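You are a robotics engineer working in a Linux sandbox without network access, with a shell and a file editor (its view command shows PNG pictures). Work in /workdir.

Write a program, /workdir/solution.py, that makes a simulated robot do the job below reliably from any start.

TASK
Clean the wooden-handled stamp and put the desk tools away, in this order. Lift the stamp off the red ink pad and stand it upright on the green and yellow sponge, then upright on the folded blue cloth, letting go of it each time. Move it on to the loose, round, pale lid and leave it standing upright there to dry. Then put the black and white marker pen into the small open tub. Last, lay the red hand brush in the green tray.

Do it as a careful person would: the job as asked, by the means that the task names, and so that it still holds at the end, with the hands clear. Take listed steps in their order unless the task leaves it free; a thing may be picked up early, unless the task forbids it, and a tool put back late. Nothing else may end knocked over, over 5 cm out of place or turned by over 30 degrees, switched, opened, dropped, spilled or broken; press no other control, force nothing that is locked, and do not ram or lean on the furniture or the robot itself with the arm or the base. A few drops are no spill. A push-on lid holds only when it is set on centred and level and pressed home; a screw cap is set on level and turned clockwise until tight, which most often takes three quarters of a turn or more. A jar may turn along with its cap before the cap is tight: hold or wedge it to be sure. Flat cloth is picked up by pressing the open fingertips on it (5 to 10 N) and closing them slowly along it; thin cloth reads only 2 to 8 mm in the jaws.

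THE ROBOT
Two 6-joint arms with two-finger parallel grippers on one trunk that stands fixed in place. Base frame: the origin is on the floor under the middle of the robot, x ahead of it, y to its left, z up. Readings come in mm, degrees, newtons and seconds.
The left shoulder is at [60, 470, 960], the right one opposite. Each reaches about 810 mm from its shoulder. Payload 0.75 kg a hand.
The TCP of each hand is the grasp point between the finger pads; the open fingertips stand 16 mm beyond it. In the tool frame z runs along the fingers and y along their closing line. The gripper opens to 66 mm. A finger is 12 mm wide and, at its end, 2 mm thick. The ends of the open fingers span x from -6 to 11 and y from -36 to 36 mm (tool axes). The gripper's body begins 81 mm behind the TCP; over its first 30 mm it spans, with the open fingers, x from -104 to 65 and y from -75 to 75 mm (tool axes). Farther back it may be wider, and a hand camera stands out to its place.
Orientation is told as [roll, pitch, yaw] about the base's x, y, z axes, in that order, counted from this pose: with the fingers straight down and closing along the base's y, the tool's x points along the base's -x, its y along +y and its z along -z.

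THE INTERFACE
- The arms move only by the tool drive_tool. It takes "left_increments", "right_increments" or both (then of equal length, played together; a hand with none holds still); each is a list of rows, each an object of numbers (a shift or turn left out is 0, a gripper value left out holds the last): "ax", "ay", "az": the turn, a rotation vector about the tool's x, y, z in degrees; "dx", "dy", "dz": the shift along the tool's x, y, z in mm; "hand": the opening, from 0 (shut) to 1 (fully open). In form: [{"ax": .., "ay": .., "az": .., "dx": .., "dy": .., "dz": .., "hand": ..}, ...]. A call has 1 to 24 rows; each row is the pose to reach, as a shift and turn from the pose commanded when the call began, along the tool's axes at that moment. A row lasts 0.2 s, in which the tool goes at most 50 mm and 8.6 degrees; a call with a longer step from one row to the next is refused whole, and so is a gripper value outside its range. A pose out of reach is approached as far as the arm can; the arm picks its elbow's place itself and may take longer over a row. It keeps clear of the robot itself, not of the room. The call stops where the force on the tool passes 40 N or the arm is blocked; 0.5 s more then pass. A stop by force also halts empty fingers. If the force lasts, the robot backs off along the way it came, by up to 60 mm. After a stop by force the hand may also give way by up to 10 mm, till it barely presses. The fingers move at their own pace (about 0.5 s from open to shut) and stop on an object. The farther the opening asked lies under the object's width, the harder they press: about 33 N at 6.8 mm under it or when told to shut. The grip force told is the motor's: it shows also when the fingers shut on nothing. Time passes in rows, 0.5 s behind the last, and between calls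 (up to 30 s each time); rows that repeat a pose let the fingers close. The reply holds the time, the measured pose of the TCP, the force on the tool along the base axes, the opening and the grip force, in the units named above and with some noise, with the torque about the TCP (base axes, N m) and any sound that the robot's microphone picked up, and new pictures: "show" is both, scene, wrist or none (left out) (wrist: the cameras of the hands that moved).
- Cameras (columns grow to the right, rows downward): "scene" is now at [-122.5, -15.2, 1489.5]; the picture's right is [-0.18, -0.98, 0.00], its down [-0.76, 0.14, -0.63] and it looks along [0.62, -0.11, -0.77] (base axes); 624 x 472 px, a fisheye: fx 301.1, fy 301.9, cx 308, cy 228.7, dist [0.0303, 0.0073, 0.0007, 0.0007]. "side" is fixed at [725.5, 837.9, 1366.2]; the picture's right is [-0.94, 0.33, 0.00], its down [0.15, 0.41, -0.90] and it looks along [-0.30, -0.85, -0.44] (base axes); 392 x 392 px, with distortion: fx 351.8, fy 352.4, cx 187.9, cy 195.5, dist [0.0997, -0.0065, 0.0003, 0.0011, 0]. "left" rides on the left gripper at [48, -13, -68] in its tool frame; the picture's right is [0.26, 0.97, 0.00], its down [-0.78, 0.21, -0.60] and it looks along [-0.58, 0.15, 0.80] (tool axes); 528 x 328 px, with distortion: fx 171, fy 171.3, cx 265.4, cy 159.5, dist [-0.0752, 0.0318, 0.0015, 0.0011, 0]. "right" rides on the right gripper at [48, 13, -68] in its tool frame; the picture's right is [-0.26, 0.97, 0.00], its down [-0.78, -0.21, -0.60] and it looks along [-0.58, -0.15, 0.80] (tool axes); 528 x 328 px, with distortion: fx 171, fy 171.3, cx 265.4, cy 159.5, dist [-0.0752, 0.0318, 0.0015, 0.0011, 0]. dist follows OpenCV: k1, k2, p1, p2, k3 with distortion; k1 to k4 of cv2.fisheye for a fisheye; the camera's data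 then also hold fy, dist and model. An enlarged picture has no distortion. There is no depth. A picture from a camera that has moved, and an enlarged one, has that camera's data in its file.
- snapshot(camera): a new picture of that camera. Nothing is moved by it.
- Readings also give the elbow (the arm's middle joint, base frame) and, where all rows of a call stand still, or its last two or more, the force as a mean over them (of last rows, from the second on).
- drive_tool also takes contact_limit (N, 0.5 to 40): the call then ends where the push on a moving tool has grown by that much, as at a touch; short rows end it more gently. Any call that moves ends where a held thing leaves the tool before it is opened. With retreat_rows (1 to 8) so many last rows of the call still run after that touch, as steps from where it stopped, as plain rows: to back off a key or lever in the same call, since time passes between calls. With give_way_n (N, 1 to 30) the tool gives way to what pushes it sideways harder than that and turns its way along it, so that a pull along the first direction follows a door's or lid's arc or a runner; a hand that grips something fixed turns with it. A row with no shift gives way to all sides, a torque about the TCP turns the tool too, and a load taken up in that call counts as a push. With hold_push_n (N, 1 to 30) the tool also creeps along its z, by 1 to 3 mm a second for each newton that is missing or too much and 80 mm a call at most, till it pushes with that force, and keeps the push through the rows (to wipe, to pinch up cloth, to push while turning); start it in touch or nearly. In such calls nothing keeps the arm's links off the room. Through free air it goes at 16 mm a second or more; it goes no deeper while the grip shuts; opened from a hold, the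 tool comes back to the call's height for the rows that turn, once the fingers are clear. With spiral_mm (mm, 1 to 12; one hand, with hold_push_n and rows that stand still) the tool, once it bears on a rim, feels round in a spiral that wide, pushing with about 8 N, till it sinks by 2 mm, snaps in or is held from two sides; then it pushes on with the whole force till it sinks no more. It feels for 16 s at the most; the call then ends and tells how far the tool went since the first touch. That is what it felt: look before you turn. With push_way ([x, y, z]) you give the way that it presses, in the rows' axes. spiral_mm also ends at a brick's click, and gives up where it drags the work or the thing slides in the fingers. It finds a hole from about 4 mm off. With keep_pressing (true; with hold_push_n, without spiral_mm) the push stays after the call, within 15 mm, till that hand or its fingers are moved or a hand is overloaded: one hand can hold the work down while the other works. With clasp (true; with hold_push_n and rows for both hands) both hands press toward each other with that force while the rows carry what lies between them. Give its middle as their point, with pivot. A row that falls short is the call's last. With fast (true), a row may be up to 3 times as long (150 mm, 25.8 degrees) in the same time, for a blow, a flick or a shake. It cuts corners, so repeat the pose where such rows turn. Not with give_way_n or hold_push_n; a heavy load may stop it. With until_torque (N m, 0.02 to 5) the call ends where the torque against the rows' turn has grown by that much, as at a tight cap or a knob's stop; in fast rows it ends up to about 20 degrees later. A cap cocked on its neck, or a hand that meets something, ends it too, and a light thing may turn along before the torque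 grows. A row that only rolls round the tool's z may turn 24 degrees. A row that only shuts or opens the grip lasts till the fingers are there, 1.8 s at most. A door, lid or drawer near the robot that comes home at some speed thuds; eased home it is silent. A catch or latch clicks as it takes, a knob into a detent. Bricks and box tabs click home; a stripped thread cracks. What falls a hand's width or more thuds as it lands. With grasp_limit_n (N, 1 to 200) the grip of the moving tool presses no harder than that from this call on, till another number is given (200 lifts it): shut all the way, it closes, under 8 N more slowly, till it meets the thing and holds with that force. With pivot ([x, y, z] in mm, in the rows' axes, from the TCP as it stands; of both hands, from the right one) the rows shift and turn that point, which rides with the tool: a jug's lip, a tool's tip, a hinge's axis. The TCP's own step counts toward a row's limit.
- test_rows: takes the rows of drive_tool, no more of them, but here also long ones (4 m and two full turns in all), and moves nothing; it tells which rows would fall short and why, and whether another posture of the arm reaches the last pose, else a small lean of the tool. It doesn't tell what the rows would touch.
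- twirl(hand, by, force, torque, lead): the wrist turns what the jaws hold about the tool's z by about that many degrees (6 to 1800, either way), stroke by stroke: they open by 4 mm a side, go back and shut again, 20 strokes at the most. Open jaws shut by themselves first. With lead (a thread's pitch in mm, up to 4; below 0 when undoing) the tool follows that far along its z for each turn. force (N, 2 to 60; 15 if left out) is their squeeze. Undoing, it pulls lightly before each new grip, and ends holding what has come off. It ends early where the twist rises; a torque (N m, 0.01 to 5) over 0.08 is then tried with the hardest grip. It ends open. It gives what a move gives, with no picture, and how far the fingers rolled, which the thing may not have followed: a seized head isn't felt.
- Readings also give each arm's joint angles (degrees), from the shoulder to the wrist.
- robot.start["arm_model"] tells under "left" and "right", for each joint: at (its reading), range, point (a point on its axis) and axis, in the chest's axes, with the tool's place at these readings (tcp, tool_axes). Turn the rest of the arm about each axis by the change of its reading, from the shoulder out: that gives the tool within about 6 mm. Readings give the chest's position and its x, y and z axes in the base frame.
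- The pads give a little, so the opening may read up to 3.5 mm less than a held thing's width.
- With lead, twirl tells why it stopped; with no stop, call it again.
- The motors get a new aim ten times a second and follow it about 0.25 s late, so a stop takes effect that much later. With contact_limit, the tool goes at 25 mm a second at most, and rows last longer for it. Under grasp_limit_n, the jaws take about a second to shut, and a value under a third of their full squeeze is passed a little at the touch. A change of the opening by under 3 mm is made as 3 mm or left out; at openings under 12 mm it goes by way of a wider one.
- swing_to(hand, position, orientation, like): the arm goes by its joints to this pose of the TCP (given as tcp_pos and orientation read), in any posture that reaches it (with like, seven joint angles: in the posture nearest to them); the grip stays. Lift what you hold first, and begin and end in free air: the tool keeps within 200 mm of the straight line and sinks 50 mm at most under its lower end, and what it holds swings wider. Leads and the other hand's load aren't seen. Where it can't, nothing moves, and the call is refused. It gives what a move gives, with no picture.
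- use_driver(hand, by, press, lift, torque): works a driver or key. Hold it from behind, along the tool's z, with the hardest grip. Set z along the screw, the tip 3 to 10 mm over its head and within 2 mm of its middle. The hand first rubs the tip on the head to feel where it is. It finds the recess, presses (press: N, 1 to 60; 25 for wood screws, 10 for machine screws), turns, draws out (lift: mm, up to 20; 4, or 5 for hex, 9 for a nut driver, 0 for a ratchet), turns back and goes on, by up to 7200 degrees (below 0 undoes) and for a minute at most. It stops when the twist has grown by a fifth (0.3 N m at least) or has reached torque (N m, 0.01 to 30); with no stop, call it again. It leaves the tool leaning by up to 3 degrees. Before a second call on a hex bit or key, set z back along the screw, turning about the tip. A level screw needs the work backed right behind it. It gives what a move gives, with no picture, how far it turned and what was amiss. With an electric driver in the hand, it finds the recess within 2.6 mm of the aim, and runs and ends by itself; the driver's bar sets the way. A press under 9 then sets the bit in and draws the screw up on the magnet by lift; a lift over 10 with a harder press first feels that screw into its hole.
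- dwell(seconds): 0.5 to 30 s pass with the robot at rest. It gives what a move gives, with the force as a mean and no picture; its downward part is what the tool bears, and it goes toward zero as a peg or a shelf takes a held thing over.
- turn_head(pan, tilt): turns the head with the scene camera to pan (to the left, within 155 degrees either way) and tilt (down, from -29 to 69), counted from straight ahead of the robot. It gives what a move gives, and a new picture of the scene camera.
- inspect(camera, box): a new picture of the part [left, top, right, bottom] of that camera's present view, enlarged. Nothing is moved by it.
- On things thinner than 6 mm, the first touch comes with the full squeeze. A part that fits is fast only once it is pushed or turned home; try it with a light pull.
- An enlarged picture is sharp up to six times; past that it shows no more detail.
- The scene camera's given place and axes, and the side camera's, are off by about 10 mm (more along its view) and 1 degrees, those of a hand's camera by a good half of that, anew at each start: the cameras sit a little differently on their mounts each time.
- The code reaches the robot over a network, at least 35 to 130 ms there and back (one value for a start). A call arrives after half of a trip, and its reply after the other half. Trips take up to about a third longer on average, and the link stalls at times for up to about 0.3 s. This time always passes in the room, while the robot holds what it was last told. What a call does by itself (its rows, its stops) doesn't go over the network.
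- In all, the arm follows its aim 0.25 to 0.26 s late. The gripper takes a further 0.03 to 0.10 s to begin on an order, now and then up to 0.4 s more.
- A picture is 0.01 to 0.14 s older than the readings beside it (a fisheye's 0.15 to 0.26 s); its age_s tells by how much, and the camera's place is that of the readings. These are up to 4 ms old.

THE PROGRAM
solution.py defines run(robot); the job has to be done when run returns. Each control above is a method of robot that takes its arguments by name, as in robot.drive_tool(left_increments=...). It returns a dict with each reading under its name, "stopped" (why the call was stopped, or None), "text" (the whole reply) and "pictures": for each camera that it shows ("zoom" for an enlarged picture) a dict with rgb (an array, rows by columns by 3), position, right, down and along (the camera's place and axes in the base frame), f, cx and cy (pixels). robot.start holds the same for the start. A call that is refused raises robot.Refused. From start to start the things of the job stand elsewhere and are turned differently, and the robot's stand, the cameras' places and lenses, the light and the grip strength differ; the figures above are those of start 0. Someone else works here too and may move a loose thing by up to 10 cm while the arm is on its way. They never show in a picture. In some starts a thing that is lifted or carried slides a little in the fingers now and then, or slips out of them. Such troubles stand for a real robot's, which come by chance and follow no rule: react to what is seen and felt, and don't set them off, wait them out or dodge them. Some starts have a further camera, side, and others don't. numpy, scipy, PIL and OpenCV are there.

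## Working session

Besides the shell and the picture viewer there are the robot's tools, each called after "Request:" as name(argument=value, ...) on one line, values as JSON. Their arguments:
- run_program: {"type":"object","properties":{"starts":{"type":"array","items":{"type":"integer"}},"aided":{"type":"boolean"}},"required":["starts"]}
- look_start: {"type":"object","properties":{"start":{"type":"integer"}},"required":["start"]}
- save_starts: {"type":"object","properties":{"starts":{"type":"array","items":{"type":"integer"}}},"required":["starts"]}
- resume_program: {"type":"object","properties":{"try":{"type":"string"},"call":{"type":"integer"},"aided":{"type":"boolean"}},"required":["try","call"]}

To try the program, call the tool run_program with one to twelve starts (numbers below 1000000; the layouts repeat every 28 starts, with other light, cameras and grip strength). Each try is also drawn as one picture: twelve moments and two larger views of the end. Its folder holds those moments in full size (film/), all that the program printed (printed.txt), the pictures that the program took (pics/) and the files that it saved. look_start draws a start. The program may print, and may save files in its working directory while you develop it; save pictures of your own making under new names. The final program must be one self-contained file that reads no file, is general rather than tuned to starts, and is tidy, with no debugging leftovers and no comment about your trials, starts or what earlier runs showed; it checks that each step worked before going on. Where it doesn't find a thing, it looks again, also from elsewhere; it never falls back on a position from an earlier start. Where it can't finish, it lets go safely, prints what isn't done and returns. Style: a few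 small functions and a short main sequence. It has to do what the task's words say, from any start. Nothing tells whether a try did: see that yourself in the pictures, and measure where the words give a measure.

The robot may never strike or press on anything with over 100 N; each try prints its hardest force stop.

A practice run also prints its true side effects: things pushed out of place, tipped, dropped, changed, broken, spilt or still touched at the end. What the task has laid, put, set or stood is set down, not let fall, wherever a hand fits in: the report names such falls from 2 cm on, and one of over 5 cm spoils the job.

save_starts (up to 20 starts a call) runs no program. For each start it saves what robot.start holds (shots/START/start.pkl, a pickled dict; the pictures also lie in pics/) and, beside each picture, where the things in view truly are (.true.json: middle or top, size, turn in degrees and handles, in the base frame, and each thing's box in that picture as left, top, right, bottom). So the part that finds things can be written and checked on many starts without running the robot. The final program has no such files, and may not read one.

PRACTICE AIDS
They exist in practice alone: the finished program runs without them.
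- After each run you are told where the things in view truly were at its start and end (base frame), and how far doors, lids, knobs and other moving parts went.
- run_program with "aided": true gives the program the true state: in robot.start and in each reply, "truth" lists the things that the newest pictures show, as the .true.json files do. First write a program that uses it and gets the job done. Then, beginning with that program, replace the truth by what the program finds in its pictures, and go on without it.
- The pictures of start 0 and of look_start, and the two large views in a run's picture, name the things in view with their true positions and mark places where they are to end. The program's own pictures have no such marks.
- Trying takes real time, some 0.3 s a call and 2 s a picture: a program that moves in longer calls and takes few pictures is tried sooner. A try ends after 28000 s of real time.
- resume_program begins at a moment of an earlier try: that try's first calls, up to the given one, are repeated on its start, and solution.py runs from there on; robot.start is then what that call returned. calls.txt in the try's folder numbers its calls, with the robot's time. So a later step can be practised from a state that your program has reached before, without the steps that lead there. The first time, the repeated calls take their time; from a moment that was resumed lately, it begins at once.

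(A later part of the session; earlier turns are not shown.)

View /workdir/m.png

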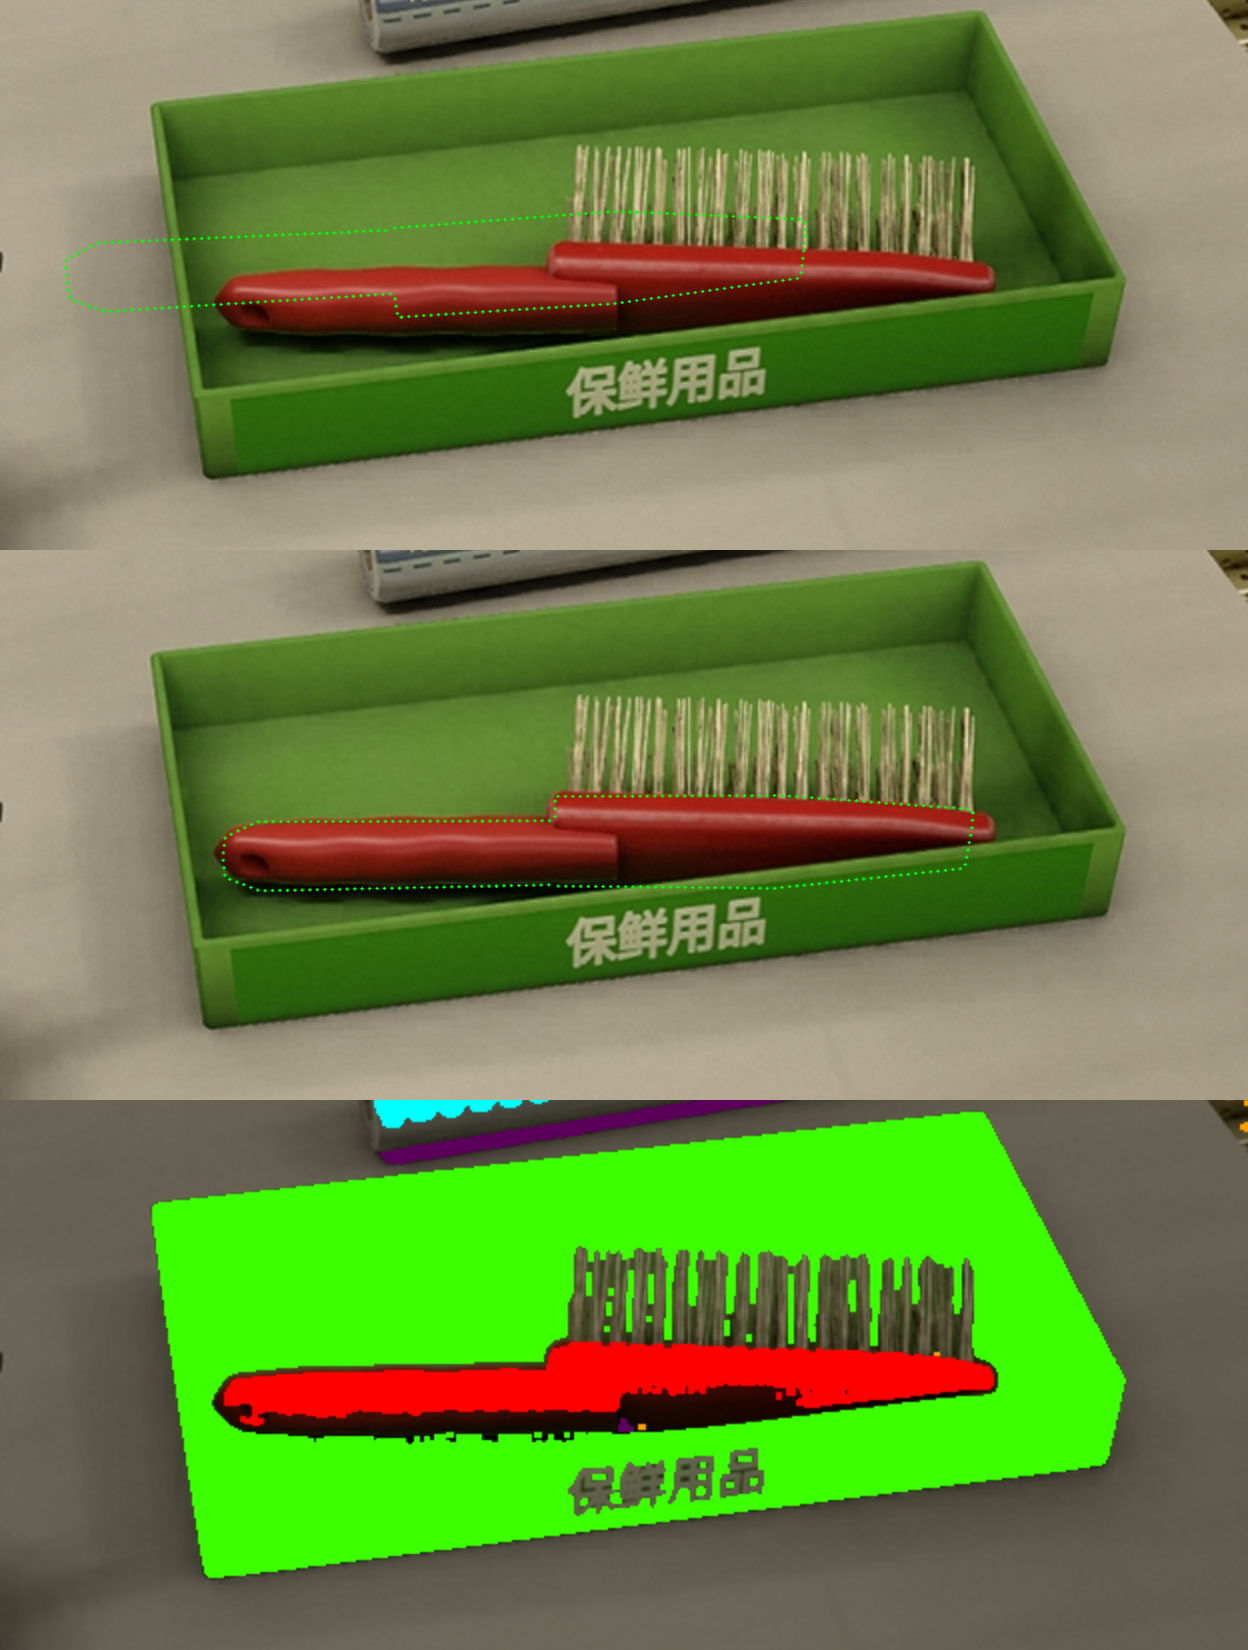

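```bash
cd /workdir && cat -n dev/main.py | sed -n 1,420p
```

```text
     1	"""Clean the stamp on the sponge and the cloth, stand it on the lid, and put the pen and the brush away.
     2	
     3	Things are found by fitting their outlines to colour masks. The scene camera surveys the desk, lines
     4	a held thing up with its place and checks the outcome; the hand cameras guide the grasps.
     5	Lengths are in mm, angles in degrees, places in the base frame.
     6	"""
     7	from collections import namedtuple
     8	from itertools import dropwhile, product
     9	
    10	import cv2
    11	import numpy as np
    12	from scipy.spatial.transform import Rotation
    13	
    14	DESK = 860.0
    15	UP = np.array([0.0, 0.0, 1.0])
    16	FINGERS_DOWN = np.diag([-1.0, 1.0, -1.0])
    17	Pose = namedtuple("Pose", "p R")
    18	
    19	
    20	class Mishap(Exception):
    21	    """A step did not work out, but may be tried again."""
    22	
    23	
    24	# ---------------------------------------------------------------- geometry
    25	
    26	def turn(x=0.0, y=0.0, z=0.0):
    27	    return Rotation.from_rotvec([x, y, z], degrees=True).as_matrix()
    28	
    29	
    30	def bearing(v):
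    31	    return np.degrees(np.arctan2(v[1], v[0]))
    32	
    33	
    34	def slant(v):
    35	    """The angle between a direction and straight up."""
    36	    return np.degrees(np.arctan2(np.hypot(v[0], v[1]), v[2]))
    37	
    38	
    39	def wrap(angle):
    40	    return (angle + 180) % 360 - 180
    41	
    42	
    43	def facing(heading, tilt=0.0):
    44	    """Tool axes with the fingers swung from straight down toward a heading."""
    45	    return turn(z=heading) @ turn(y=-tilt) @ FINGERS_DOWN
    46	
    47	
    48	def heading_of(tool):
    49	    return bearing(tool.R[:, 1]) - 90
    50	
    51	
    52	def placed(points, pose):
    53	    return np.asarray(points) @ pose.R.T + pose.p
    54	
    55	
    56	def relative(pose, frame):
    57	    return Pose((pose.p - frame.p) @ frame.R, frame.R.T @ pose.R)
    58	
    59	
    60	def shifted(pose, by):
    61	    return Pose(pose.p + by, pose.R)
    62	
    63	
    64	def at_height(pose, height):
    65	    return Pose(np.r_[pose.p[:2], height], pose.R)
    66	
    67	
    68	def apart(a, b):
    69	    """The level distance between two poses."""
    70	    return np.hypot(*(a.p - b.p)[:2])
    71	
    72	
    73	def is_upright(pose):
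    74	    return abs(pose.R[2, 2]) > 0.8
    75	
    76	
    77	# ---------------------------------------------------------------- shapes
    78	
    79	def lathe(*profile):
    80	    """Points of a round upright part, from (height, radius) pairs."""
    81	    a = np.radians(np.arange(7.5, 360, 15))
    82	    return np.vstack([np.c_[r * np.cos(a), r * np.sin(a), np.full(len(a), z)] for z, r in profile])
    83	
    84	
    85	def rod(*profile):
    86	    """Points of a round part that lies along x, from (x, radius) pairs."""
    87	    return lathe(*profile)[:, ::-1] + [0, 0, 9]
    88	
    89	
    90	def slab(length, width, low, high, corner=1.0):
    91	    """Points of a box with rounded upright edges."""
    92	    ring = lathe((low, corner), (high, corner))
    93	    return ring + np.sign(ring) * [length / 2 - corner, width / 2 - corner, 0]
    94	
    95	
    96	def bar(*sections):
    97	    """Points of a part along x with blunt corners, from (x, half width, low, high) sections."""
    98	    return np.array([(x, side * w * k, z) for x, w, low, high in sections for side in (-1, 1)
    99	                     for k, z in ((0.7, low), (1, low + 3), (1, high - 3), (0.7, high))])
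   100	
   101	
   102	# A shape is a list of coloured convex parts over its origin; a part without colour only hides edges.
   103	# hidden_by names the colours that may cover it, band is the step of the search, yaws are the turns to try.
   104	Shape = namedtuple("Shape", "parts hidden_by band yaws")
   105	SHAPES = {
   106	    "stamp": Shape([("wood", slab(60, 28, 4, 18, 2)), (None, slab(54, 27, -2, 12)), ("wood", lathe((18, 7.5), (37, 6.6))),
   107	                    ("wood", lathe((37, 6.6), (56, 15), (62, 15.6), (71, 14), (78, 7.5)))], ["dark"], 4, range(0, 360, 15)),
   108	    "pen": Shape([("pale", rod((-59, 7.3), (19, 7.3)) + 1.5 * UP), ("sooty", rod((19, 9), (66, 9))), ("sooty", rod((-66, 8), (-59, 8)))],
   109	                 ["red"], 5, range(0, 360, 8)),
   110	    "brush": Shape([("red", bar((-130, 13, 50, 58), (-60, 18, 50, 65), (22, 16, 50, 68))),
   111	                    ("red", bar((0, 11, 57, 72), (130, 12, 62, 78), (142, 6, 64, 77)))], ["dark"], 8, range(0, 360, 6)),
   112	    "sponge": Shape([("moss", slab(90, 60, 29, 32, 9))], ["dark", "wood"], 7, range(0, 180, 12)),
   113	    "cloth": Shape([("blue", slab(146, 146, 4, 20, 10))], ["dark", "wood"], 15, range(0, 90, 10)),
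   114	    "tub": Shape([("pale", lathe((2, 36), (67, 41)))], ["dark", "red"], 7, [0]),
   115	    "lid": Shape([("pale", lathe((6, 45), (9, 45)))], ["dark", "wood"], 6, [0]),
   116	    "tray": Shape([("green", slab(331, 171, 0, 40))], ["dark", "red", "wood"], 12, range(0, 180, 6)),
   117	}
   118	UPRIGHT = Pose(np.zeros(3), np.eye(3))
   119	FALLEN = {"stamp": [Pose(15 * UP, turn(x=90))], "brush": [Pose(18 * UP, turn(x=90)), Pose(18 * UP, turn(x=-90))]}
   120	# In the hand's shade the pen's barrel has the colour of the desk.
   121	HELD = {**SHAPES, "pen": Shape([(None, SHAPES["pen"].parts[0][1]), *SHAPES["pen"].parts[1:]], [], 4, [0])}
   122	FINGERTIP = np.array([(x * width, y, z) for z, width, ys in ((16, 4.5, (33.5, 34.7)), (-4, 8.9, (34.3, 45))) for x in (-1, 1) for y in ys])
   123	FINGERTIPS = Shape([("dark", FINGERTIP), ("dark", FINGERTIP * [1, -1, 1])], [], 2.5, [0])
   124	
   125	
   126	def pen_in_tub(flip):
   127	    """What shows of the pen when it leans on the tub's rim, over the tub's origin."""
   128	    leaning = Pose(np.array([24.0, 0.0, 52.0]), turn(y=-47) @ turn(z=flip))
   129	    parts = [(colour, placed(points, leaning)) for colour, points in SHAPES["pen"].parts]
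   130	    return Shape(parts + [(None, lathe((0, 41), (67, 43)))], [], 4, range(0, 360, 6))
   131	
   132	
   133	# ---------------------------------------------------------------- seeing
   134	
   135	OTHER, HIDDEN, OWN = range(3)
   136	VOTES = np.array([[-1, -0.7, -1], [0, 0, 0], [1, 0.3, -0.3]])  # by what lies inside and outside an outline
   137	
   138	
   139	def colours(rgb):
   140	    """Masks of the things' colours, judged against the colour of the desk top."""
   141	    log = np.log(cv2.GaussianBlur(rgb.astype(np.float32), (0, 0), 0.9) + 4)
   142	    tone = np.dstack([log[..., 0] - log[..., 1], log[..., 2] - log[..., 1], log[..., 1]])
   143	    tint = np.maximum(abs(tone[..., 0] - 0.05) / 0.17, abs(tone[..., 1] + 0.15) / 0.25)
   144	    grey = tone[tint <= max(1, tint.min())]
   145	    desk = np.median(grey[grey[:, 2] > np.percentile(grey[:, 2], 92) - 0.45], axis=0)
   146	    r, b, light = np.moveaxis(tone - desk, 2, 0)
   147	    dark = (light < -1.0) & (abs(r) < 0.3) & (b > -0.4) | (light + np.maximum(r, b) < -1.8) & (r > 0)
   148	    masks = {"wood": (r > 0.1) & (r < 0.62) & (b < -0.22) & (b > -0.35 - 2.6 * r) & ~dark,
   149	             "red": (r > 0.45) & (b > -0.45),
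   150	             "moss": (r < -0.22) & (b < 0.1) & (b > 1.2 * r - 0.1) & ~dark,
   151	             "green": (r < -0.18) & (b < 1.2 * r - 0.1),
   152	             "blue": (r < -0.22) & (b > 0.22),
   153	             "pale": (b - r > 0.055) & (b < 0.28) & (b > -0.08) & (r < 0.01) & ~dark,
   154	             "sooty": cv2.morphologyEx(np.uint8((light < -0.75) & (abs(r) < 0.3) & (b > -0.25)), cv2.MORPH_CLOSE, np.ones((5, 5))),
   155	             "dark": dark}
   156	    return {name: cv2.morphologyEx(mask.astype(np.uint8), cv2.MORPH_OPEN, np.ones((3, 3))) for name, mask in masks.items()}
   157	
   158	
   159	class View:
   160	    """An undistorted picture with its camera and its colour masks."""
   161	
   162	    def __init__(self, picture):
   163	        self.eye, self.f, along = picture["position"], picture["f"], picture["along"]
   164	        self.K = np.array([self.f * picture["right"] + picture["cx"] * along, self.f * picture["down"] + picture["cy"] * along, along])
   165	        self.masks = colours(picture["rgb"])
   166	        self.rgb, self.id = picture["rgb"], picture.get("id")  #DBG
   167	
   168	    def project(self, points):
   169	        h = (points - self.eye) @ self.K.T
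   170	        return h[..., :2] / np.maximum(h[..., 2:], 5)
   171	
   172	    def scale(self, points):
   173	        """Pixels per mm at these points."""
   174	        return self.f / np.maximum((points - self.eye) @ self.K[2], 40)
   175	
   176	    def spots(self, colour, height):
   177	        """Where the pixels of a colour lie if they are at this height."""
   178	        pixels = 4 * np.argwhere(self.masks[colour][::4, ::4])[:, ::-1]
   179	        rays = np.c_[pixels, np.ones(len(pixels))] @ np.linalg.inv(self.K).T
   180	        return self.eye + rays * (height - self.eye[2]) / np.minimum(rays[:, 2:], -0.02)
   181	
   182	    def blank(self, shape, pose):
   183	        """Take a known thing out of its colour's mask."""
   184	        for colour, points in shape.parts:
   185	            cv2.fillConvexPoly(self.masks[colour], cv2.convexHull(self.project(placed(points, pose)).astype(np.int32)), 0)
   186	
   187	    def share(self, shape, pose):
   188	        """How much of a shape's outline lies within the picture."""
   189	        pixels = self.project(self.outline(shape, pose, 100)[0])
   190	        return ((pixels > 0) & (pixels < self.masks["dark"].shape[::-1])).all(1).mean()
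   191	
   192	    def evidence(self, shape):
   193	        """For each part of a shape, whether a pixel has its colour, may hide it, or is something else."""
   194	        cover = sum((self.masks[colour] for colour in shape.hidden_by), 0 * self.masks["dark"])
   195	        hidden = cv2.dilate(cover, np.ones((7, 7))) > 0
   196	        layers = np.array([np.where(self.masks.get(colour, 0), OWN, hidden) for colour, _ in shape.parts], np.uint8)
   197	        layers[:, [0, -1]] = layers[:, :, [0, -1]] = HIDDEN
   198	        return layers
   199	
   200	    def outline(self, shape, pose, count):
   201	        """Points along a shape's silhouette, their normals in the picture, and the parts they belong to."""
   202	        rims, samples = [], []
   203	        for _, points in shape.parts:
   204	            world = placed(points, pose)
   205	            rim = world[cv2.convexHull(self.project(world).astype(np.float32), returnPoints=False)[:, 0]]
   206	            edges = self.project(np.roll(rim, -1, axis=0)) - self.project(rim)
   207	            lengths = np.linalg.norm(edges, axis=1) + 1e-9
   208	            rims.append((rim, lengths, edges[:, ::-1] * [1, -1] / lengths[:, None]))
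   209	        spacing = sum(lengths.sum() for _, lengths, _ in rims) / count
   210	        for part, (rim, lengths, normals) in enumerate(rims):
   211	            if shape.parts[part][0]:
   212	                at = np.interp(np.arange(0, lengths.sum(), spacing), np.r_[0, lengths.cumsum()], range(len(rim) + 1))
   213	                i = at.astype(int) % len(rim)
   214	                samples.append(np.c_[rim[i] + (at % 1)[:, None] * (np.roll(rim, -1, axis=0) - rim)[i], normals[i], 0 * i + part])
   215	        samples = np.vstack(samples)
   216	        for rim, _, normals in rims:
   217	            outside = self.project(samples[:, :3]) @ normals.T - (self.project(rim) * normals).sum(1)
   218	            samples = samples[outside.max(1) > -0.1]
   219	        return samples[:, :3], samples[:, 3:5], samples[:, 5].astype(int)
   220	
   221	
   222	def read(layers, parts, pixels):
   223	    columns, rows = np.moveaxis(np.rint(pixels).astype(int), -1, 0)
   224	    return layers[parts, np.clip(rows, 0, layers.shape[1] - 1), np.clip(columns, 0, layers.shape[2] - 1)]
   225	
   226	
   227	def votes(view, layers, outline, band, shifts):
   228	    """How well an outline, shifted in each of these ways, parts a thing's colour from the rest (1 at best)."""
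   229	    points, normals, parts = outline
   230	    pixels, across = view.project(points + shifts[:, None]), normals * band * view.scale(points)[:, None]
   231	    return VOTES[read(layers, parts, pixels - across), read(layers, parts, pixels + across)].sum(1) / (len(points) + 1)
   232	
   233	
   234	def refine(view, layers, shape, pose, leeway):
   235	    """Pull a shape's outline on to the colour edges near it; returns the score and the pose."""
   236	    middle = np.vstack([points for _, points in shape.parts]).mean(0)
   237	    x, leeway = np.zeros(6), np.array(leeway, float)
   238	
   239	    def moved(by):
   240	        rotation = turn(*by[3:] * leeway[3:]) @ pose.R
   241	        return Pose(pose.p + by[:3] * leeway[:3] + (pose.R - rotation) @ middle, rotation)
   242	
   243	    for reach in np.geomspace(2 * shape.band, 2.5, 10):
   244	        points, normals, parts = view.outline(shape, moved(x), 300)
   245	        own, scale, steps = (points - moved(x).p) @ moved(x).R, view.scale(points), np.linspace(-reach, reach, 41)
   246	        lines = read(layers, parts, view.project(points) + steps[:, None, None] * scale[:, None] * normals)
   247	        edges = np.where((lines[:-1] == OWN) & (lines[1:] == OTHER), steps[:-1, None] + reach / 40, 1e3)
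   248	        gaps = edges[abs(edges).argmin(0), range(len(points))]
   249	        nudged = np.array([view.project(placed(own, moved(x + 0.01 * unit))) for unit in np.eye(6)])
   250	        slopes = ((nudged - view.project(points)) * normals).sum(2) / scale / 0.01
   251	        weights = 2 * np.maximum(1 - (gaps / reach) ** 2, 0) ** 2 / reach ** 2
   252	        x += np.linalg.solve(slopes * weights @ slopes.T + np.eye(6), slopes @ (weights * gaps) - x)
   253	    return votes(view, layers, view.outline(shape, moved(x), 300), shape.band / 2 + 0.5, np.zeros((1, 3)))[0], moved(x)
   254	
   255	
   256	def best(findings):
   257	    return max(findings, key=lambda finding: finding[0], default=(0.0, None))
   258	
   259	
   260	def fit(view, shape, guesses, reach, leeway):
   261	    """The score and pose of a shape's best fit within reach (level, upright) of any of the guesses.
   262	
   263	    leeway tells how far it may then still be off, along and about the base axes."""
   264	    steps = [np.arange(-(span // shape.band), span // shape.band + 1) * shape.band for span in (reach[0], *reach)]
   265	    layers, shifts, rough = view.evidence(shape), np.array(list(product(*steps))), []
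   266	    for guess in guesses:
   267	        scores = votes(view, layers, view.outline(shape, guess, 100), shape.band, shifts)
   268	        rough.append((scores.max(), shifted(guess, shifts[scores.argmax()])))
   269	    rough.sort(key=lambda finding: -finding[0])
   270	    return best(refine(view, layers, shape, pose, leeway) for _, pose in rough[:5])
   271	
   272	
   273	def search(view, name, point, radius, leeway=(20, 20, 0.1, 0.01, 0.01, 10)):
   274	    """Fit a thing wherever its colour shows around a point of the level that it rests on, however it lies."""
   275	    shape, findings = SHAPES[name], []
   276	    colour, points = shape.parts[0]
   277	    for posture in [UPRIGHT, *FALLEN.get(name, [])]:
   278	        middle = placed(points, posture).mean(0)
   279	        spots = view.spots(colour, point[2] + middle[2]) - point
   280	        cells, counts = np.unique(np.round(spots[np.hypot(*spots.T[:2]) < radius] / 80) * [80, 80, 0], axis=0, return_counts=True)
   281	        guesses = [Pose(point + cell + posture.p - turn(z=yaw) @ middle * [1, 1, 0], turn(z=yaw) @ posture.R)
   282	                   for cell in cells[counts > 5] for yaw in shape.yaws]
   283	        score, pose = fit(view, shape, guesses, (44, 0), leeway)
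   284	        findings.append((score - 0.1 * (posture is not UPRIGHT), pose))
   285	        if score > 0.75:
   286	            break
   287	    return best(findings)
   288	
   289	
   290	# ---------------------------------------------------------------- moving
   291	
   292	class Arm:
   293	    """One arm. It moves on arcs about its shoulder and makes up for its friction by moving again."""
   294	
   295	    REACH = 580  # from the shoulder to the wrist, which lies 200 behind the TCP
   296	
   297	    def __init__(self, robot, side, sign, resting_azimuth):
   298	        self.robot, self.side, self.sign, self.reading = robot, side, sign, robot.start
   299	        self.shoulder = np.array([60.0, 470.0 * sign, 960.0])
   300	        self.rest = self.from_polar([resting_azimuth, 255, 200, 0, 0, 0])
   301	        self.mount = (0.22, np.zeros(3))  # score and size of the hand camera's shift on its mount
   302	        self.taken_at = None  # the tool's pose where it took up what it holds
   303	
   304	    @property
   305	    def pose(self):
   306	        angles = self.reading[self.side + "_orientation"]
   307	        return Pose(np.array(self.reading[self.side + "_tcp_pos"]), Rotation.from_euler("xyz", angles, degrees=True).as_matrix() @ FINGERS_DOWN)
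   308	
   309	    @property
   310	    def gap(self):
   311	        return self.reading[self.side + "_finger_gap"]
   312	
   313	    def azimuth(self, point):
   314	        return bearing(point - self.shoulder)
   315	
   316	    def stretch(self, pose):
   317	        return np.linalg.norm(pose.p - 200 * pose.R[:, 2] - self.shoulder)
   318	
   319	    def bend(self, pose):
   320	        """How far the wrist is from straight, for a tool that faces away from the shoulder."""
   321	        forearm = slant(pose.p - 200 * pose.R[:, 2] - self.shoulder) + np.degrees(np.arccos(min(self.stretch(pose) / 606, 1)))
   322	        return abs(slant(pose.R[:, 2]) - forearm)
   323	
   324	    def to_polar(self, pose):
   325	        """Azimuth, radius and height from the shoulder, then the tool's lean and roll as the arm sees them."""
   326	        offset, axes = pose.p - self.shoulder, turn(z=-self.azimuth(pose.p)) @ pose.R @ FINGERS_DOWN
   327	        lean = Rotation.align_vectors([axes[:, 2]], [UP])[0]
   328	        return np.r_[bearing(offset), np.hypot(*offset[:2]), offset[2], lean.as_rotvec(degrees=True)[:2], bearing(lean.inv().apply(axes[:, 0]))]
   329	
   330	    def from_polar(self, q):
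   331	        return Pose(self.shoulder + turn(z=q[0]) @ [q[1], 0, q[2]], turn(z=q[0]) @ turn(q[3], q[4]) @ turn(z=q[5]) @ FINGERS_DOWN)
   332	
   333	    def within_reach(self, pose):
   334	        """The pose, leant outward if the arm is too short for it."""
   335	        axis = np.cross(turn(z=self.azimuth(pose.p))[:, 0], UP)
   336	        leant = [Pose(pose.p, turn(*angle * axis) @ pose.R) for angle in range(40)]
   337	        return next((option for option in leant if self.stretch(option) < self.REACH), leant[-1])
   338	
   339	    def drive(self, rows, **options):
   340	        self.reading = self.robot.drive_tool(**{self.side + "_increments": rows}, **options)
   341	        return self.reading["stopped"]
   342	
   343	    def move(self, goal, step=30, **options):
   344	        """Go to a pose; returns why the arm stopped early, if it did."""
   345	        origin = self.pose
   346	        start, end = self.to_polar(origin), self.to_polar(self.within_reach(goal))
   347	        probe = [self.from_polar(q) for q in np.linspace(start, end, 11)]
   348	        hops = [relative(b, a) for a, b in zip(probe, probe[1:])]
   349	        count = 10 * max(max(np.linalg.norm(hop.p) / step, np.degrees(Rotation.from_matrix(hop.R).magnitude()) / 6) for hop in hops)
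   350	        path = [self.from_polar(q) for q in [*np.linspace(start, end, int(count) + 2)[1:], end]]
   351	        while path:
   352	            hops = [relative(pose, origin) for pose in path[:24]]
   353	            rows = [[*hop.p, *Rotation.from_matrix(hop.R).as_rotvec(degrees=True)] for hop in hops]
   354	            stopped = self.drive([dict(zip(("dx", "dy", "dz", "ax", "ay", "az"), map(float, row))) for row in rows], **options)
   355	            if stopped:
   356	                log("   STOP", stopped[:110])  #DBG
   357	                log_move(self, goal)  #DBG
   358	                return stopped
   359	            origin, path = path[:24][-1], path[24:]
   360	        log_move(self, goal)  #DBG
   361	
   362	    def go(self, goal, tolerance=40, step=30):
   363	        """Move through free air until the tool is near enough to a pose."""
   364	        stops = 0
   365	        for _ in range(4):
   366	            stops += bool(self.move(goal, step))
   367	            if np.linalg.norm(self.pose.p - goal.p) < tolerance:
   368	                break
   369	            if stops > 1:
   370	                raise Mishap("the arm was stopped on its way")
   371	
   372	    def rise(self, height):
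   373	        """Lift the tool, drawing it in where the elbow would come too straight."""
   374	        for _ in range(3):
   375	            if self.pose.p[2] < height - 15:
   376	                goal = at_height(self.pose, height)
   377	                excess = max(self.stretch(goal) - max(self.stretch(self.pose), 550), 0)
   378	                self.move(shifted(goal, turn(z=self.azimuth(goal.p)) @ [-excess, 0, 0]))
   379	
   380	    def park(self):
   381	        if np.linalg.norm(self.pose.p - self.rest.p) > 60:
   382	            self.rise(1070)
   383	            self.move(self.rest, step=45)
   384	
   385	    def touch_down(self):
   386	        """Creep straight down till something bears the tool."""
   387	        for _ in range(4):
   388	            before = self.pose.p[2]
   389	            self.drive([{}] * 16, hold_push_n=1.5, push_way=(-self.pose.R[2]).tolist())
   390	            log_move(self, self.pose)  #DBG
   391	            if before - self.pose.p[2] < 3:
   392	                break
   393	
   394	    def grip(self, opening):
   395	        self.drive([{"hand": opening / 66}] * 2)
   396	        log("   grip", opening, "gap", self.gap)  #DBG
   397	
   398	    def look(self):
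   399	        """A view from the hand camera, whose true place is worked out from the open fingertips."""
   400	        view = View(self.robot.inspect(camera=self.side, box=[100, 0, 428, 328])["pictures"]["zoom"])
   401	        score, tips = fit(view, FINGERTIPS, [self.pose], (16, 18), (10, 10, 18, 1, 1, 1))
   402	        log_fit("tips", view, FINGERTIPS, score, tips, np.round(-relative(tips, self.pose).p, 1))  #DBG
   403	        self.mount = best([self.mount, (score, -relative(tips, self.pose).p)])
   404	        view.eye = view.eye + self.pose.R @ self.mount[1]
   405	        return view
   406	
   407	
   408	# ---------------------------------------------------------------- the desk and its things
   409	
   410	class Desk:
   411	    """Keeps track of where the things are."""
   412	
   413	    TILES = [np.array([470.0, y, DESK]) for y in (230, -150, -530)]
   414	
   415	    def __init__(self, robot):
   416	        self.robot, self.places, self.heights = robot, {}, {"stamp": DESK + 14}
   417	        self.arms = [Arm(robot, "left", 1, 15), Arm(robot, "right", -1, -100)]
   418	        for arm in self.arms:
   419	            arm.look()
   420	        self.camera = robot.turn_head(pan=-15, tilt=50)["pictures"]["scene"]
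```

```bash
cd /workdir && cat -n dev/main.py | sed -n 420,800p
```

```text
   420	        self.camera = robot.turn_head(pan=-15, tilt=50)["pictures"]["scene"]
   421	
   422	    def look(self, point, radius):
   423	        """An enlarged view from the fisheye scene camera."""
   424	        camera, offset = self.camera, point - self.camera["position"]
   425	        across = np.array([offset @ camera["right"], offset @ camera["down"]])
   426	        angle = np.arctan2(np.hypot(*across), offset @ camera["along"])
   427	        middle = [camera["cx"], camera["cy"]] + camera["f"] * angle * across / (np.hypot(*across) + 1e-9)
   428	        half = camera["f"] * np.arctan(radius / np.linalg.norm(offset))
   429	        box = np.clip([middle - half, middle + half], 0, camera["rgb"].shape[1::-1])
   430	        return View(self.robot.inspect(camera="scene", box=box.astype(int).ravel().tolist())["pictures"]["zoom"])
   431	
   432	    def clear_views(self):
   433	        """Views of the whole desk with the arms out of the way."""
   434	        for arm in self.arms:
   435	            arm.park()
   436	        return [(self.look(tile, 330), tile, 380) for tile in self.TILES]
   437	
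   438	    def ever_wider_views(self, name):
   439	        """Where the thing was, then the whole desk, then from above with each hand."""
   440	        if name in self.places:
   441	            yield [(self.look(self.places[name].p, 230), self.places[name].p, 200)]
   442	        yield self.clear_views()
   443	        for tile in self.TILES:
   444	            arm = self.arms[int(tile[1] < 0)]
   445	            arm.go(Pose(tile + [-130, 0, 260], facing(0)))
   446	            views = [(arm.look(), tile, 380)]
   447	            arm.park()
   448	            yield views
   449	
   450	    def spot(self, name, views, sure=0.42):
   451	        """Note a thing's place if these views show it."""
   452	        if name == "lid" and "tub" in self.places:  # the tub's mouth looks like a lid
   453	            for view, _, _ in views:
   454	                view.blank(SHAPES["tub"], self.places["tub"])
   455	        height = self.heights.get(name, DESK)
   456	        score, pose = best(search(view, name, np.r_[point[:2], height], radius) for view, point, radius in views)
   457	        log_fit(name, min(views, key=lambda v: np.linalg.norm(v[1] - pose.p) if pose else 0)[0], SHAPES[name], score, pose)  #DBG
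   458	        if score > sure:
   459	            self.places[name] = pose
   460	        return score > sure
   461	
   462	    def survey(self):
   463	        views = self.clear_views()
   464	        for name in SHAPES:
   465	            self.spot(name, views)
   466	
   467	    def find(self, name):
   468	        if not any(self.spot(name, views) for views in self.ever_wider_views(name)):
   469	            raise Mishap(f"the {name} is nowhere to be seen")
   470	        return self.places[name]
   471	
   472	
   473	# ---------------------------------------------------------------- grasps and settings
   474	
   475	FLOORS = {"sponge": 32, "cloth": 20, "lid": 9, "tub": 4, "tray": 4}  # over the desk
   476	
   477	
   478	def stamp_grasps(arm, stamp):
   479	    """By the knob; a fallen stamp so that the hand can stand it up."""
   480	    knob, axis = placed([0, 0, 61], stamp), stamp.R[:, 2]
   481	    if is_upright(stamp):
   482	        return [Pose(knob, facing(arm.azimuth(knob), tilt)) for tilt in (30, 40, 50, 60)]
   483	    return [Pose(knob, facing(bearing(axis), 68 - slant(axis)))]
   484	
   485	
   486	def pen_grasps(arm, pen):
   487	    """Near either end, with the long part toward the tool's x."""
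   488	    return [Pose(placed([43 * end, 0, 16], pen), facing(bearing(end * pen.R[:, 0]))) for end in (-1, 1)]
   489	
   490	
   491	def brush_grasps(arm, brush):
   492	    """Where it balances; a fallen brush by the root of its handle."""
   493	    point = placed([-20, 0, 62] if is_upright(brush) else [40, 0, 66], brush)
   494	    return [Pose(point, facing(bearing(end * brush.R[:, 0]))) for end in (-1, 1)]
   495	
   496	
   497	def tool_over(spot, foot, axes):
   498	    """The tool's pose that puts a point of the held thing on a spot."""
   499	    return Pose(spot - axes @ foot, axes)
   500	
   501	
   502	def tilt_for(axis):
   503	    """The tilt of the fingers that makes an axis of the held thing point up."""
   504	    return np.degrees(np.arctan2(-axis[0], -axis[2]))
   505	
   506	
   507	def askew(arm, point):
   508	    """A heading at which the wrist never comes straight, however the fingers are tilted."""
   509	    return arm.azimuth(point) - 25 * arm.sign
   510	
   511	
   512	def stamp_setting(arm, held, place, heading):
   513	    """On the middle of its place, or a little nearer if that is at the end of the arm's reach."""
   514	    outward, tilt = turn(z=arm.azimuth(place.p))[:, 0], tilt_for(held.R[:, 2])
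   515	    spot = place.p - outward * np.clip((place.p - arm.shoulder) @ outward - 720, 0, 30)
   516	    return tool_over(spot, held.p, facing(askew(arm, spot) if tilt > 64 else arm.azimuth(spot), tilt))
   517	
   518	
   519	def pen_setting(arm, held, tub, heading):
   520	    """Leaning in the tub."""
   521	    heading, end = askew(arm, tub.p), np.sign(held.R[0, 0])
   522	    spot = tub.p + turn(z=heading) @ [-14, 0, 10]
   523	    return tool_over(spot, placed([64 * end, 0, 9], held), facing(heading, tilt_for(-end * held.R[:, 0]) - 28))
   524	
   525	
   526	def brush_setting(arm, held, tray, heading):
   527	    """Along the tray, turned as little as need be, and toward its near side if it is far away."""
   528	    heading += wrap(2 * (bearing(tray.R[:, 0]) - heading)) / 2
   529	    inward = tray.R[:, 1] * np.sign((arm.shoulder - tray.p) @ tray.R[:, 1])
   530	    spot = tray.p + inward * np.clip(np.hypot(*(tray.p - arm.shoulder)[:2]) - 520, 0, 40)
   531	    return tool_over(spot, placed([-6, 0, 0], held) if is_upright(held) else placed([0, 0, 35], held) + [0, 0, 18], facing(heading))
   532	
   533	
   534	# How each thing is handled: the ways to grasp and to set it, the distance from which the hand first looks at it, the
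   535	# jaws' opening as they come, the lift over its place before it goes down, and how far it may seem turned in the hand.
   536	Handling = namedtuple("Handling", "grasps setting distance opening hover slack")
   537	HANDLING = {"stamp": Handling(stamp_grasps, stamp_setting, 135, 66, 45, 0.1),
   538	            "pen": Handling(pen_grasps, pen_setting, 135, 38, 95, 5),
   539	            "brush": Handling(brush_grasps, brush_setting, 150, 66, 70, 3)}
   540	CARRY = 1025  # the TCP's height with a thing in the hand
   541	
   542	
   543	def floor_of(desk, target):
   544	    return at_height(desk.places[target], DESK + FLOORS[target])
   545	
   546	
   547	def crowding(desk, name, grasp):
   548	    """How far the tall things come into the room that the hand needs for a grasp."""
   549	    tall = [placed([(x, 0, 0) for x in range(-half, half + 1, 10)], desk.places[other])
   550	            for other, half in (("brush", 140), ("stamp", 10), ("tub", 20)) if other != name and other in desk.places]
   551	    return max([0.0] + [110 - np.hypot(*(points - grasp.p).T[:2]).min() for points in tall])
   552	
   553	
   554	def choose_grasp(desk, arms, name, thing, target):
   555	    """The arm and the grasp that leave most reach and room at both ends of the way."""
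   556	    how = HANDLING[name]
   557	
   558	    def cost(arm, grasp):
   559	        setting = how.setting(arm, relative(thing, grasp), floor_of(desk, target), heading_of(grasp))
   560	        ends = [(arm.stretch(end), abs(arm.to_polar(end)[5])) for end in (shifted(grasp, 20 * UP), shifted(setting, 30 * UP))]
   561	        strain = sum(max(stretch - 545, 0) + max(stretch - 575, 0) + 3 * max(roll - 155, 0) + 0.03 * roll for stretch, roll in ends)
   562	        straight_wrist = 5 * max(10 - arm.bend(setting), 0) * (name == "stamp")
   563	        return strain + straight_wrist + crowding(desk, name, grasp) + 30 * (1 + grasp.R[2, 2]) + 0.02 * arm.stretch(grasp)
   564	
   565	    options = [(cost(arm, grasp), arm, index) for arm in arms for index, grasp in enumerate(how.grasps(arm, thing))]
   566	    log("   options", [(round(c), a.side[0], i) for c, a, i in options])  #DBG
   567	    return min(options, key=lambda option: option[0])[1:]
   568	
   569	
   570	# ---------------------------------------------------------------- picking up
   571	
   572	def lookout(name, thing, grasp):
   573	    """The tool's pose from which the hand camera sees all of a thing."""
   574	    axes = facing(heading_of(grasp), np.clip(tilt_for(grasp.R[2]), 0, 30))
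   575	    middle = placed(np.vstack([points for _, points in SHAPES[name].parts]).mean(0), thing)
   576	    return Pose(middle - axes @ [-32, 0, HANDLING[name].distance], axes)
   577	
   578	
   579	def sight(arm, name, expected, reach):
   580	    """A thing's pose by the hand camera, with the slant taken out that the arm's sag adds."""
   581	    view, shape, leeway = arm.look(), SHAPES[name], (15, 15, reach / 3, 3, 3, 8)
   582	    guesses = [Pose(expected.p, turn(z=yaw) @ expected.R) for yaw in (0, -8, 8)]
   583	    score, pose = fit(view, shape, guesses, (reach, reach / 3), leeway)
   584	    score /= max(view.share(shape, pose), 0.2)
   585	    log_fit("hand:" + name, view, shape, score, pose, np.round(pose.p - expected.p, 1))  #DBG
   586	    if score < 0.55 and reach > 30:
   587	        score, pose = best([(score, pose), search(view, name, np.r_[expected.p[:2], DESK], 170, leeway)])
   588	        log_fit("hand:search:" + name, view, shape, score, pose, np.round(pose.p - expected.p, 1))  #DBG
   589	    if score < 0.3:
   590	        raise Mishap(f"the {name} is not where it was")
   591	    posture = max([UPRIGHT, *FALLEN.get(name, [])], key=lambda posture: posture.R[2] @ pose.R[2])
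   592	    level = turn(z=bearing(pose.R @ posture.R[0])) @ posture.R
   593	    pivot = relative(HANDLING[name].grasps(arm, pose)[0], pose).p
   594	    return Pose(pose.p + (pose.R - level) @ pivot, level)
   595	
   596	
   597	def approach(desk, arm, name, target):
   598	    """Close in on a thing under the hand camera's eye; returns the thing's pose and the grasp."""
   599	    grasps, thing = HANDLING[name].grasps, desk.places[name]
   600	    for _ in range(3):
   601	        choice = choose_grasp(desk, [arm], name, thing, target)[1]
   602	        above, expected = lookout(name, thing, grasps(arm, thing)[choice]), thing
   603	        if apart(arm.pose, above) > 80 or abs(wrap(heading_of(arm.pose) - heading_of(above))) > 30:
   604	            arm.rise(1070)
   605	            arm.go(at_height(above, 1080))
   606	        arm.go(above)
   607	        thing = sight(arm, name, expected, 60)
   608	        if apart(thing, expected) < 60 and np.trace(thing.R @ expected.R.T) > 2.8:
   609	            break
   610	    else:
   611	        raise Mishap(f"the {name} can't be made out")
   612	    grasp = grasps(arm, thing)[choice]
   613	    arm.go(shifted(grasp, -55 * grasp.R[:, 2]), 6)
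   614	    thing = sight(arm, name, thing, 18)
   615	    return thing, grasps(arm, thing)[choice]
   616	
   617	
   618	def way_out(desk, pen, skew):
   619	    """The sideways shift that takes the pen out from under the brush's handle."""
   620	    if "brush" not in desk.places:
   621	        return np.zeros(3)
   622	    brush = shifted(desk.places["brush"], skew)
   623	    points = placed([(x, 0, 0) for x in range(-67, 68, 10)], relative(pen, brush))
   624	    side = np.sign(points[:, 1].mean())
   625	    return side * brush.R[:, 1] * max([0.0] + [42 - side * y for x, y, _ in points if abs(x) < 165])
   626	
   627	
   628	def check_hold(arm, name):
   629	    if not 10 < arm.gap < 45:
   630	        raise Mishap(f"the {name} is not in the hand")
   631	
   632	
   633	def pick(desk, arm, name, target):
   634	    """Take a thing up; returns its pose in the hand, and how the arm's readings differ from the scene camera's."""
   635	    thing, grasp = approach(desk, arm, name, target)
   636	    arm.grip(HANDLING[name].opening)
   637	    arm.go(shifted(grasp, -32 * grasp.R[:, 2]), 3)
   638	    if is_upright(thing) and name != "pen":
   639	        arm.go(shifted(grasp, -12 * grasp.R[:, 2]))
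   640	        arm.go(grasp, 6)
   641	        thing = at_height(thing, np.clip(desk.places[name].p[2], thing.p[2] - 3, thing.p[2] + 12))
   642	    else:
   643	        arm.go(shifted(grasp, 22 * UP))
   644	        arm.touch_down()
   645	        thing = shifted(thing, (arm.pose.p[2] - grasp.p[2]) * UP)
   646	    arm.grip(0)
   647	    log_truth(name, "grasped")  #DBG
   648	    check_hold(arm, name)
   649	    held, arm.taken_at = relative(thing, arm.pose), arm.pose
   650	    skew = (thing.p - desk.places[name].p) * [1, 1, 0] * (apart(thing, desk.places[name]) < 60)
   651	    aside = way_out(desk, thing, skew) if name == "pen" else np.zeros(3)
   652	    if aside.any():
   653	        arm.go(shifted(arm.pose, 22 * UP), 6)
   654	        arm.go(shifted(arm.pose, aside))
   655	    arm.rise(CARRY)
   656	    log_truth(name, "lifted")  #DBG
   657	    check_hold(arm, name)
   658	    return held, skew
   659	
   660	
   661	# ---------------------------------------------------------------- putting down
   662	
   663	def line_up(desk, arm, name, target, held, skew):
   664	    """Bring a held thing over its place, as the scene camera sees both; returns the tool's pose for setting it down."""
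   665	    how, heading = HANDLING[name], heading_of(arm.pose)
   666	    for looks in range(6):
   667	        setting = how.setting(arm, held, shifted(floor_of(desk, target), skew), heading)
   668	        hover = shifted(setting, how.hover * UP)
   669	        if looks and apart(arm.pose, hover) < 6:
   670	            break
   671	        height = max(hover.p[2] + 20, CARRY * (apart(arm.pose, hover) > 40))
   672	        arm.rise(height)
   673	        arm.go(at_height(hover, height))
   674	        arm.go(hover, 5)
   675	        check_hold(arm, name)
   676	        view = desk.look(desk.places[target].p + 50 * UP, 230)
   677	        if desk.spot(target, [(view, desk.places[target].p, 200)], sure=0.3):
   678	            by_arm = Pose(placed(held.p, arm.pose), arm.pose.R @ held.R)
   679	            score, seen = fit(view, HELD[name], [shifted(by_arm, -skew), by_arm], (36, 0), (20, 20, 0.1, how.slack, how.slack, 5))
   680	            log_fit("held:" + name, view, HELD[name], score, seen, np.round(seen.p + skew - by_arm.p, 1), np.round(Rotation.from_matrix(seen.R @ by_arm.R.T).as_rotvec(degrees=True)))  #DBG
   681	            if score > 0.12:
   682	                held = relative(shifted(seen, skew), arm.pose)
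   683	    return setting
   684	
   685	
   686	def put(desk, arm, name, target, held, skew):
   687	    """Set a held thing down on its place; if it comes to bear at the wrong height, aim anew."""
   688	    for _ in range(2):
   689	        setting = line_up(desk, arm, name, target, held, skew)
   690	        log_truth(name, "hover")  #DBG
   691	        if name == "pen":  # it would turn in the fingers before the touch is felt
   692	            arm.go(shifted(setting, 30 * UP), step=10)
   693	            arm.go(setting, 4, step=5)
   694	        else:
   695	            arm.touch_down()
   696	        check_hold(arm, name)
   697	        log_truth(name, "down"); log("   dz %.1f" % (arm.pose.p[2] - setting.p[2]))  #DBG
   698	        if abs(arm.pose.p[2] - setting.p[2]) < 15:
   699	            break
   700	    let_go(arm)
   701	    desk.heights[name], desk.places[name] = DESK + FLOORS[target], floor_of(desk, target)
   702	
   703	
   704	def let_go(arm):
   705	    arm.grip(min(66, arm.gap + 32))
   706	    arm.taken_at = None
   707	    arm.move(shifted(arm.pose, -55 * arm.pose.R[:, 2] + 35 * UP))
   708	    arm.grip(66)
   709	    arm.rise(1070)
   710	
   711	
   712	def retreat(arm):
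   713	    """After a mishap: put back what is still in the hand, and get out of the way."""
   714	    if arm.taken_at and arm.gap > 5:
   715	        arm.rise(CARRY)
   716	        arm.move(at_height(arm.taken_at, CARRY))
   717	        arm.touch_down()
   718	    if arm.gap < 60:
   719	        let_go(arm)
   720	    arm.park()
   721	
   722	
   723	# ---------------------------------------------------------------- the job
   724	
   725	def is_in_place(desk, name, target):
   726	    place = desk.find(target)
   727	    if name == "pen":
   728	        view, guesses = desk.look(place.p + 40 * UP, 230), [Pose(place.p, turn(z=yaw)) for yaw in range(0, 360, 6)]
   729	        score, pose = best(fit(view, pen_in_tub(flip), guesses, (8, 0), (5, 5, 3, 3, 3, 5)) for flip in (0, 180))
   730	        log_fit("pen in tub", view, pen_in_tub(0), score, pose)  #DBG
   731	        if score > 0.5:
   732	            return True
   733	    thing = desk.find(name)
   734	    offset = abs(relative(thing, place).p[:2])
   735	    log("   offset", np.round(offset, 1))  #DBG
   736	    room = {"sponge": (28, 18), "cloth": (55, 55), "lid": (18, 18), "tub": (0, 0), "tray": (35, 75)}[target]
   737	    return all(offset < room) and (is_upright(thing) or name == "brush")
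   738	
   739	
   740	def transfer(desk, name, target):
   741	    """Move a thing to its place until it is seen to be there."""
   742	    for attempts_left in reversed(range(7)):
   743	        try:
   744	            if is_in_place(desk, name, target):
   745	                return True
   746	            if attempts_left:
   747	                arm = choose_grasp(desk, desk.arms, name, desk.places[name], target)[0]
   748	                log("==", name, target, arm.side)  #DBG
   749	                desk.arms[arm is desk.arms[0]].park()
   750	                put(desk, arm, name, target, *pick(desk, arm, name, target))
   751	                log_truth(name, "left"); log_truth(target, "left")  #DBG
   752	        except (Mishap, desk.robot.Refused) as mishap:
   753	            print(f"{name} to {target}: {mishap}")
   754	            for arm in desk.arms:
   755	                retreat(arm)
   756	    return False
   757	
   758	
   759	STEPS = [("stamp", "sponge"), ("stamp", "cloth"), ("stamp", "lid"), ("pen", "tub"), ("brush", "tray")]
   760	
   761	
   762	def run(robot):
   763	    desk = Desk(robot)
   764	    desk.survey()
   765	    todo = list(dropwhile(lambda step: transfer(desk, *step), STEPS))
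   766	    if not todo:
   767	        todo = [step for step in STEPS[2:4] if not transfer(desk, *step)]  # these must still hold
   768	    for arm in desk.arms:
   769	        arm.park()
   770	    print("Not done: " + ", ".join(f"{name} to {target}" for name, target in todo) if todo else "Done.")
```

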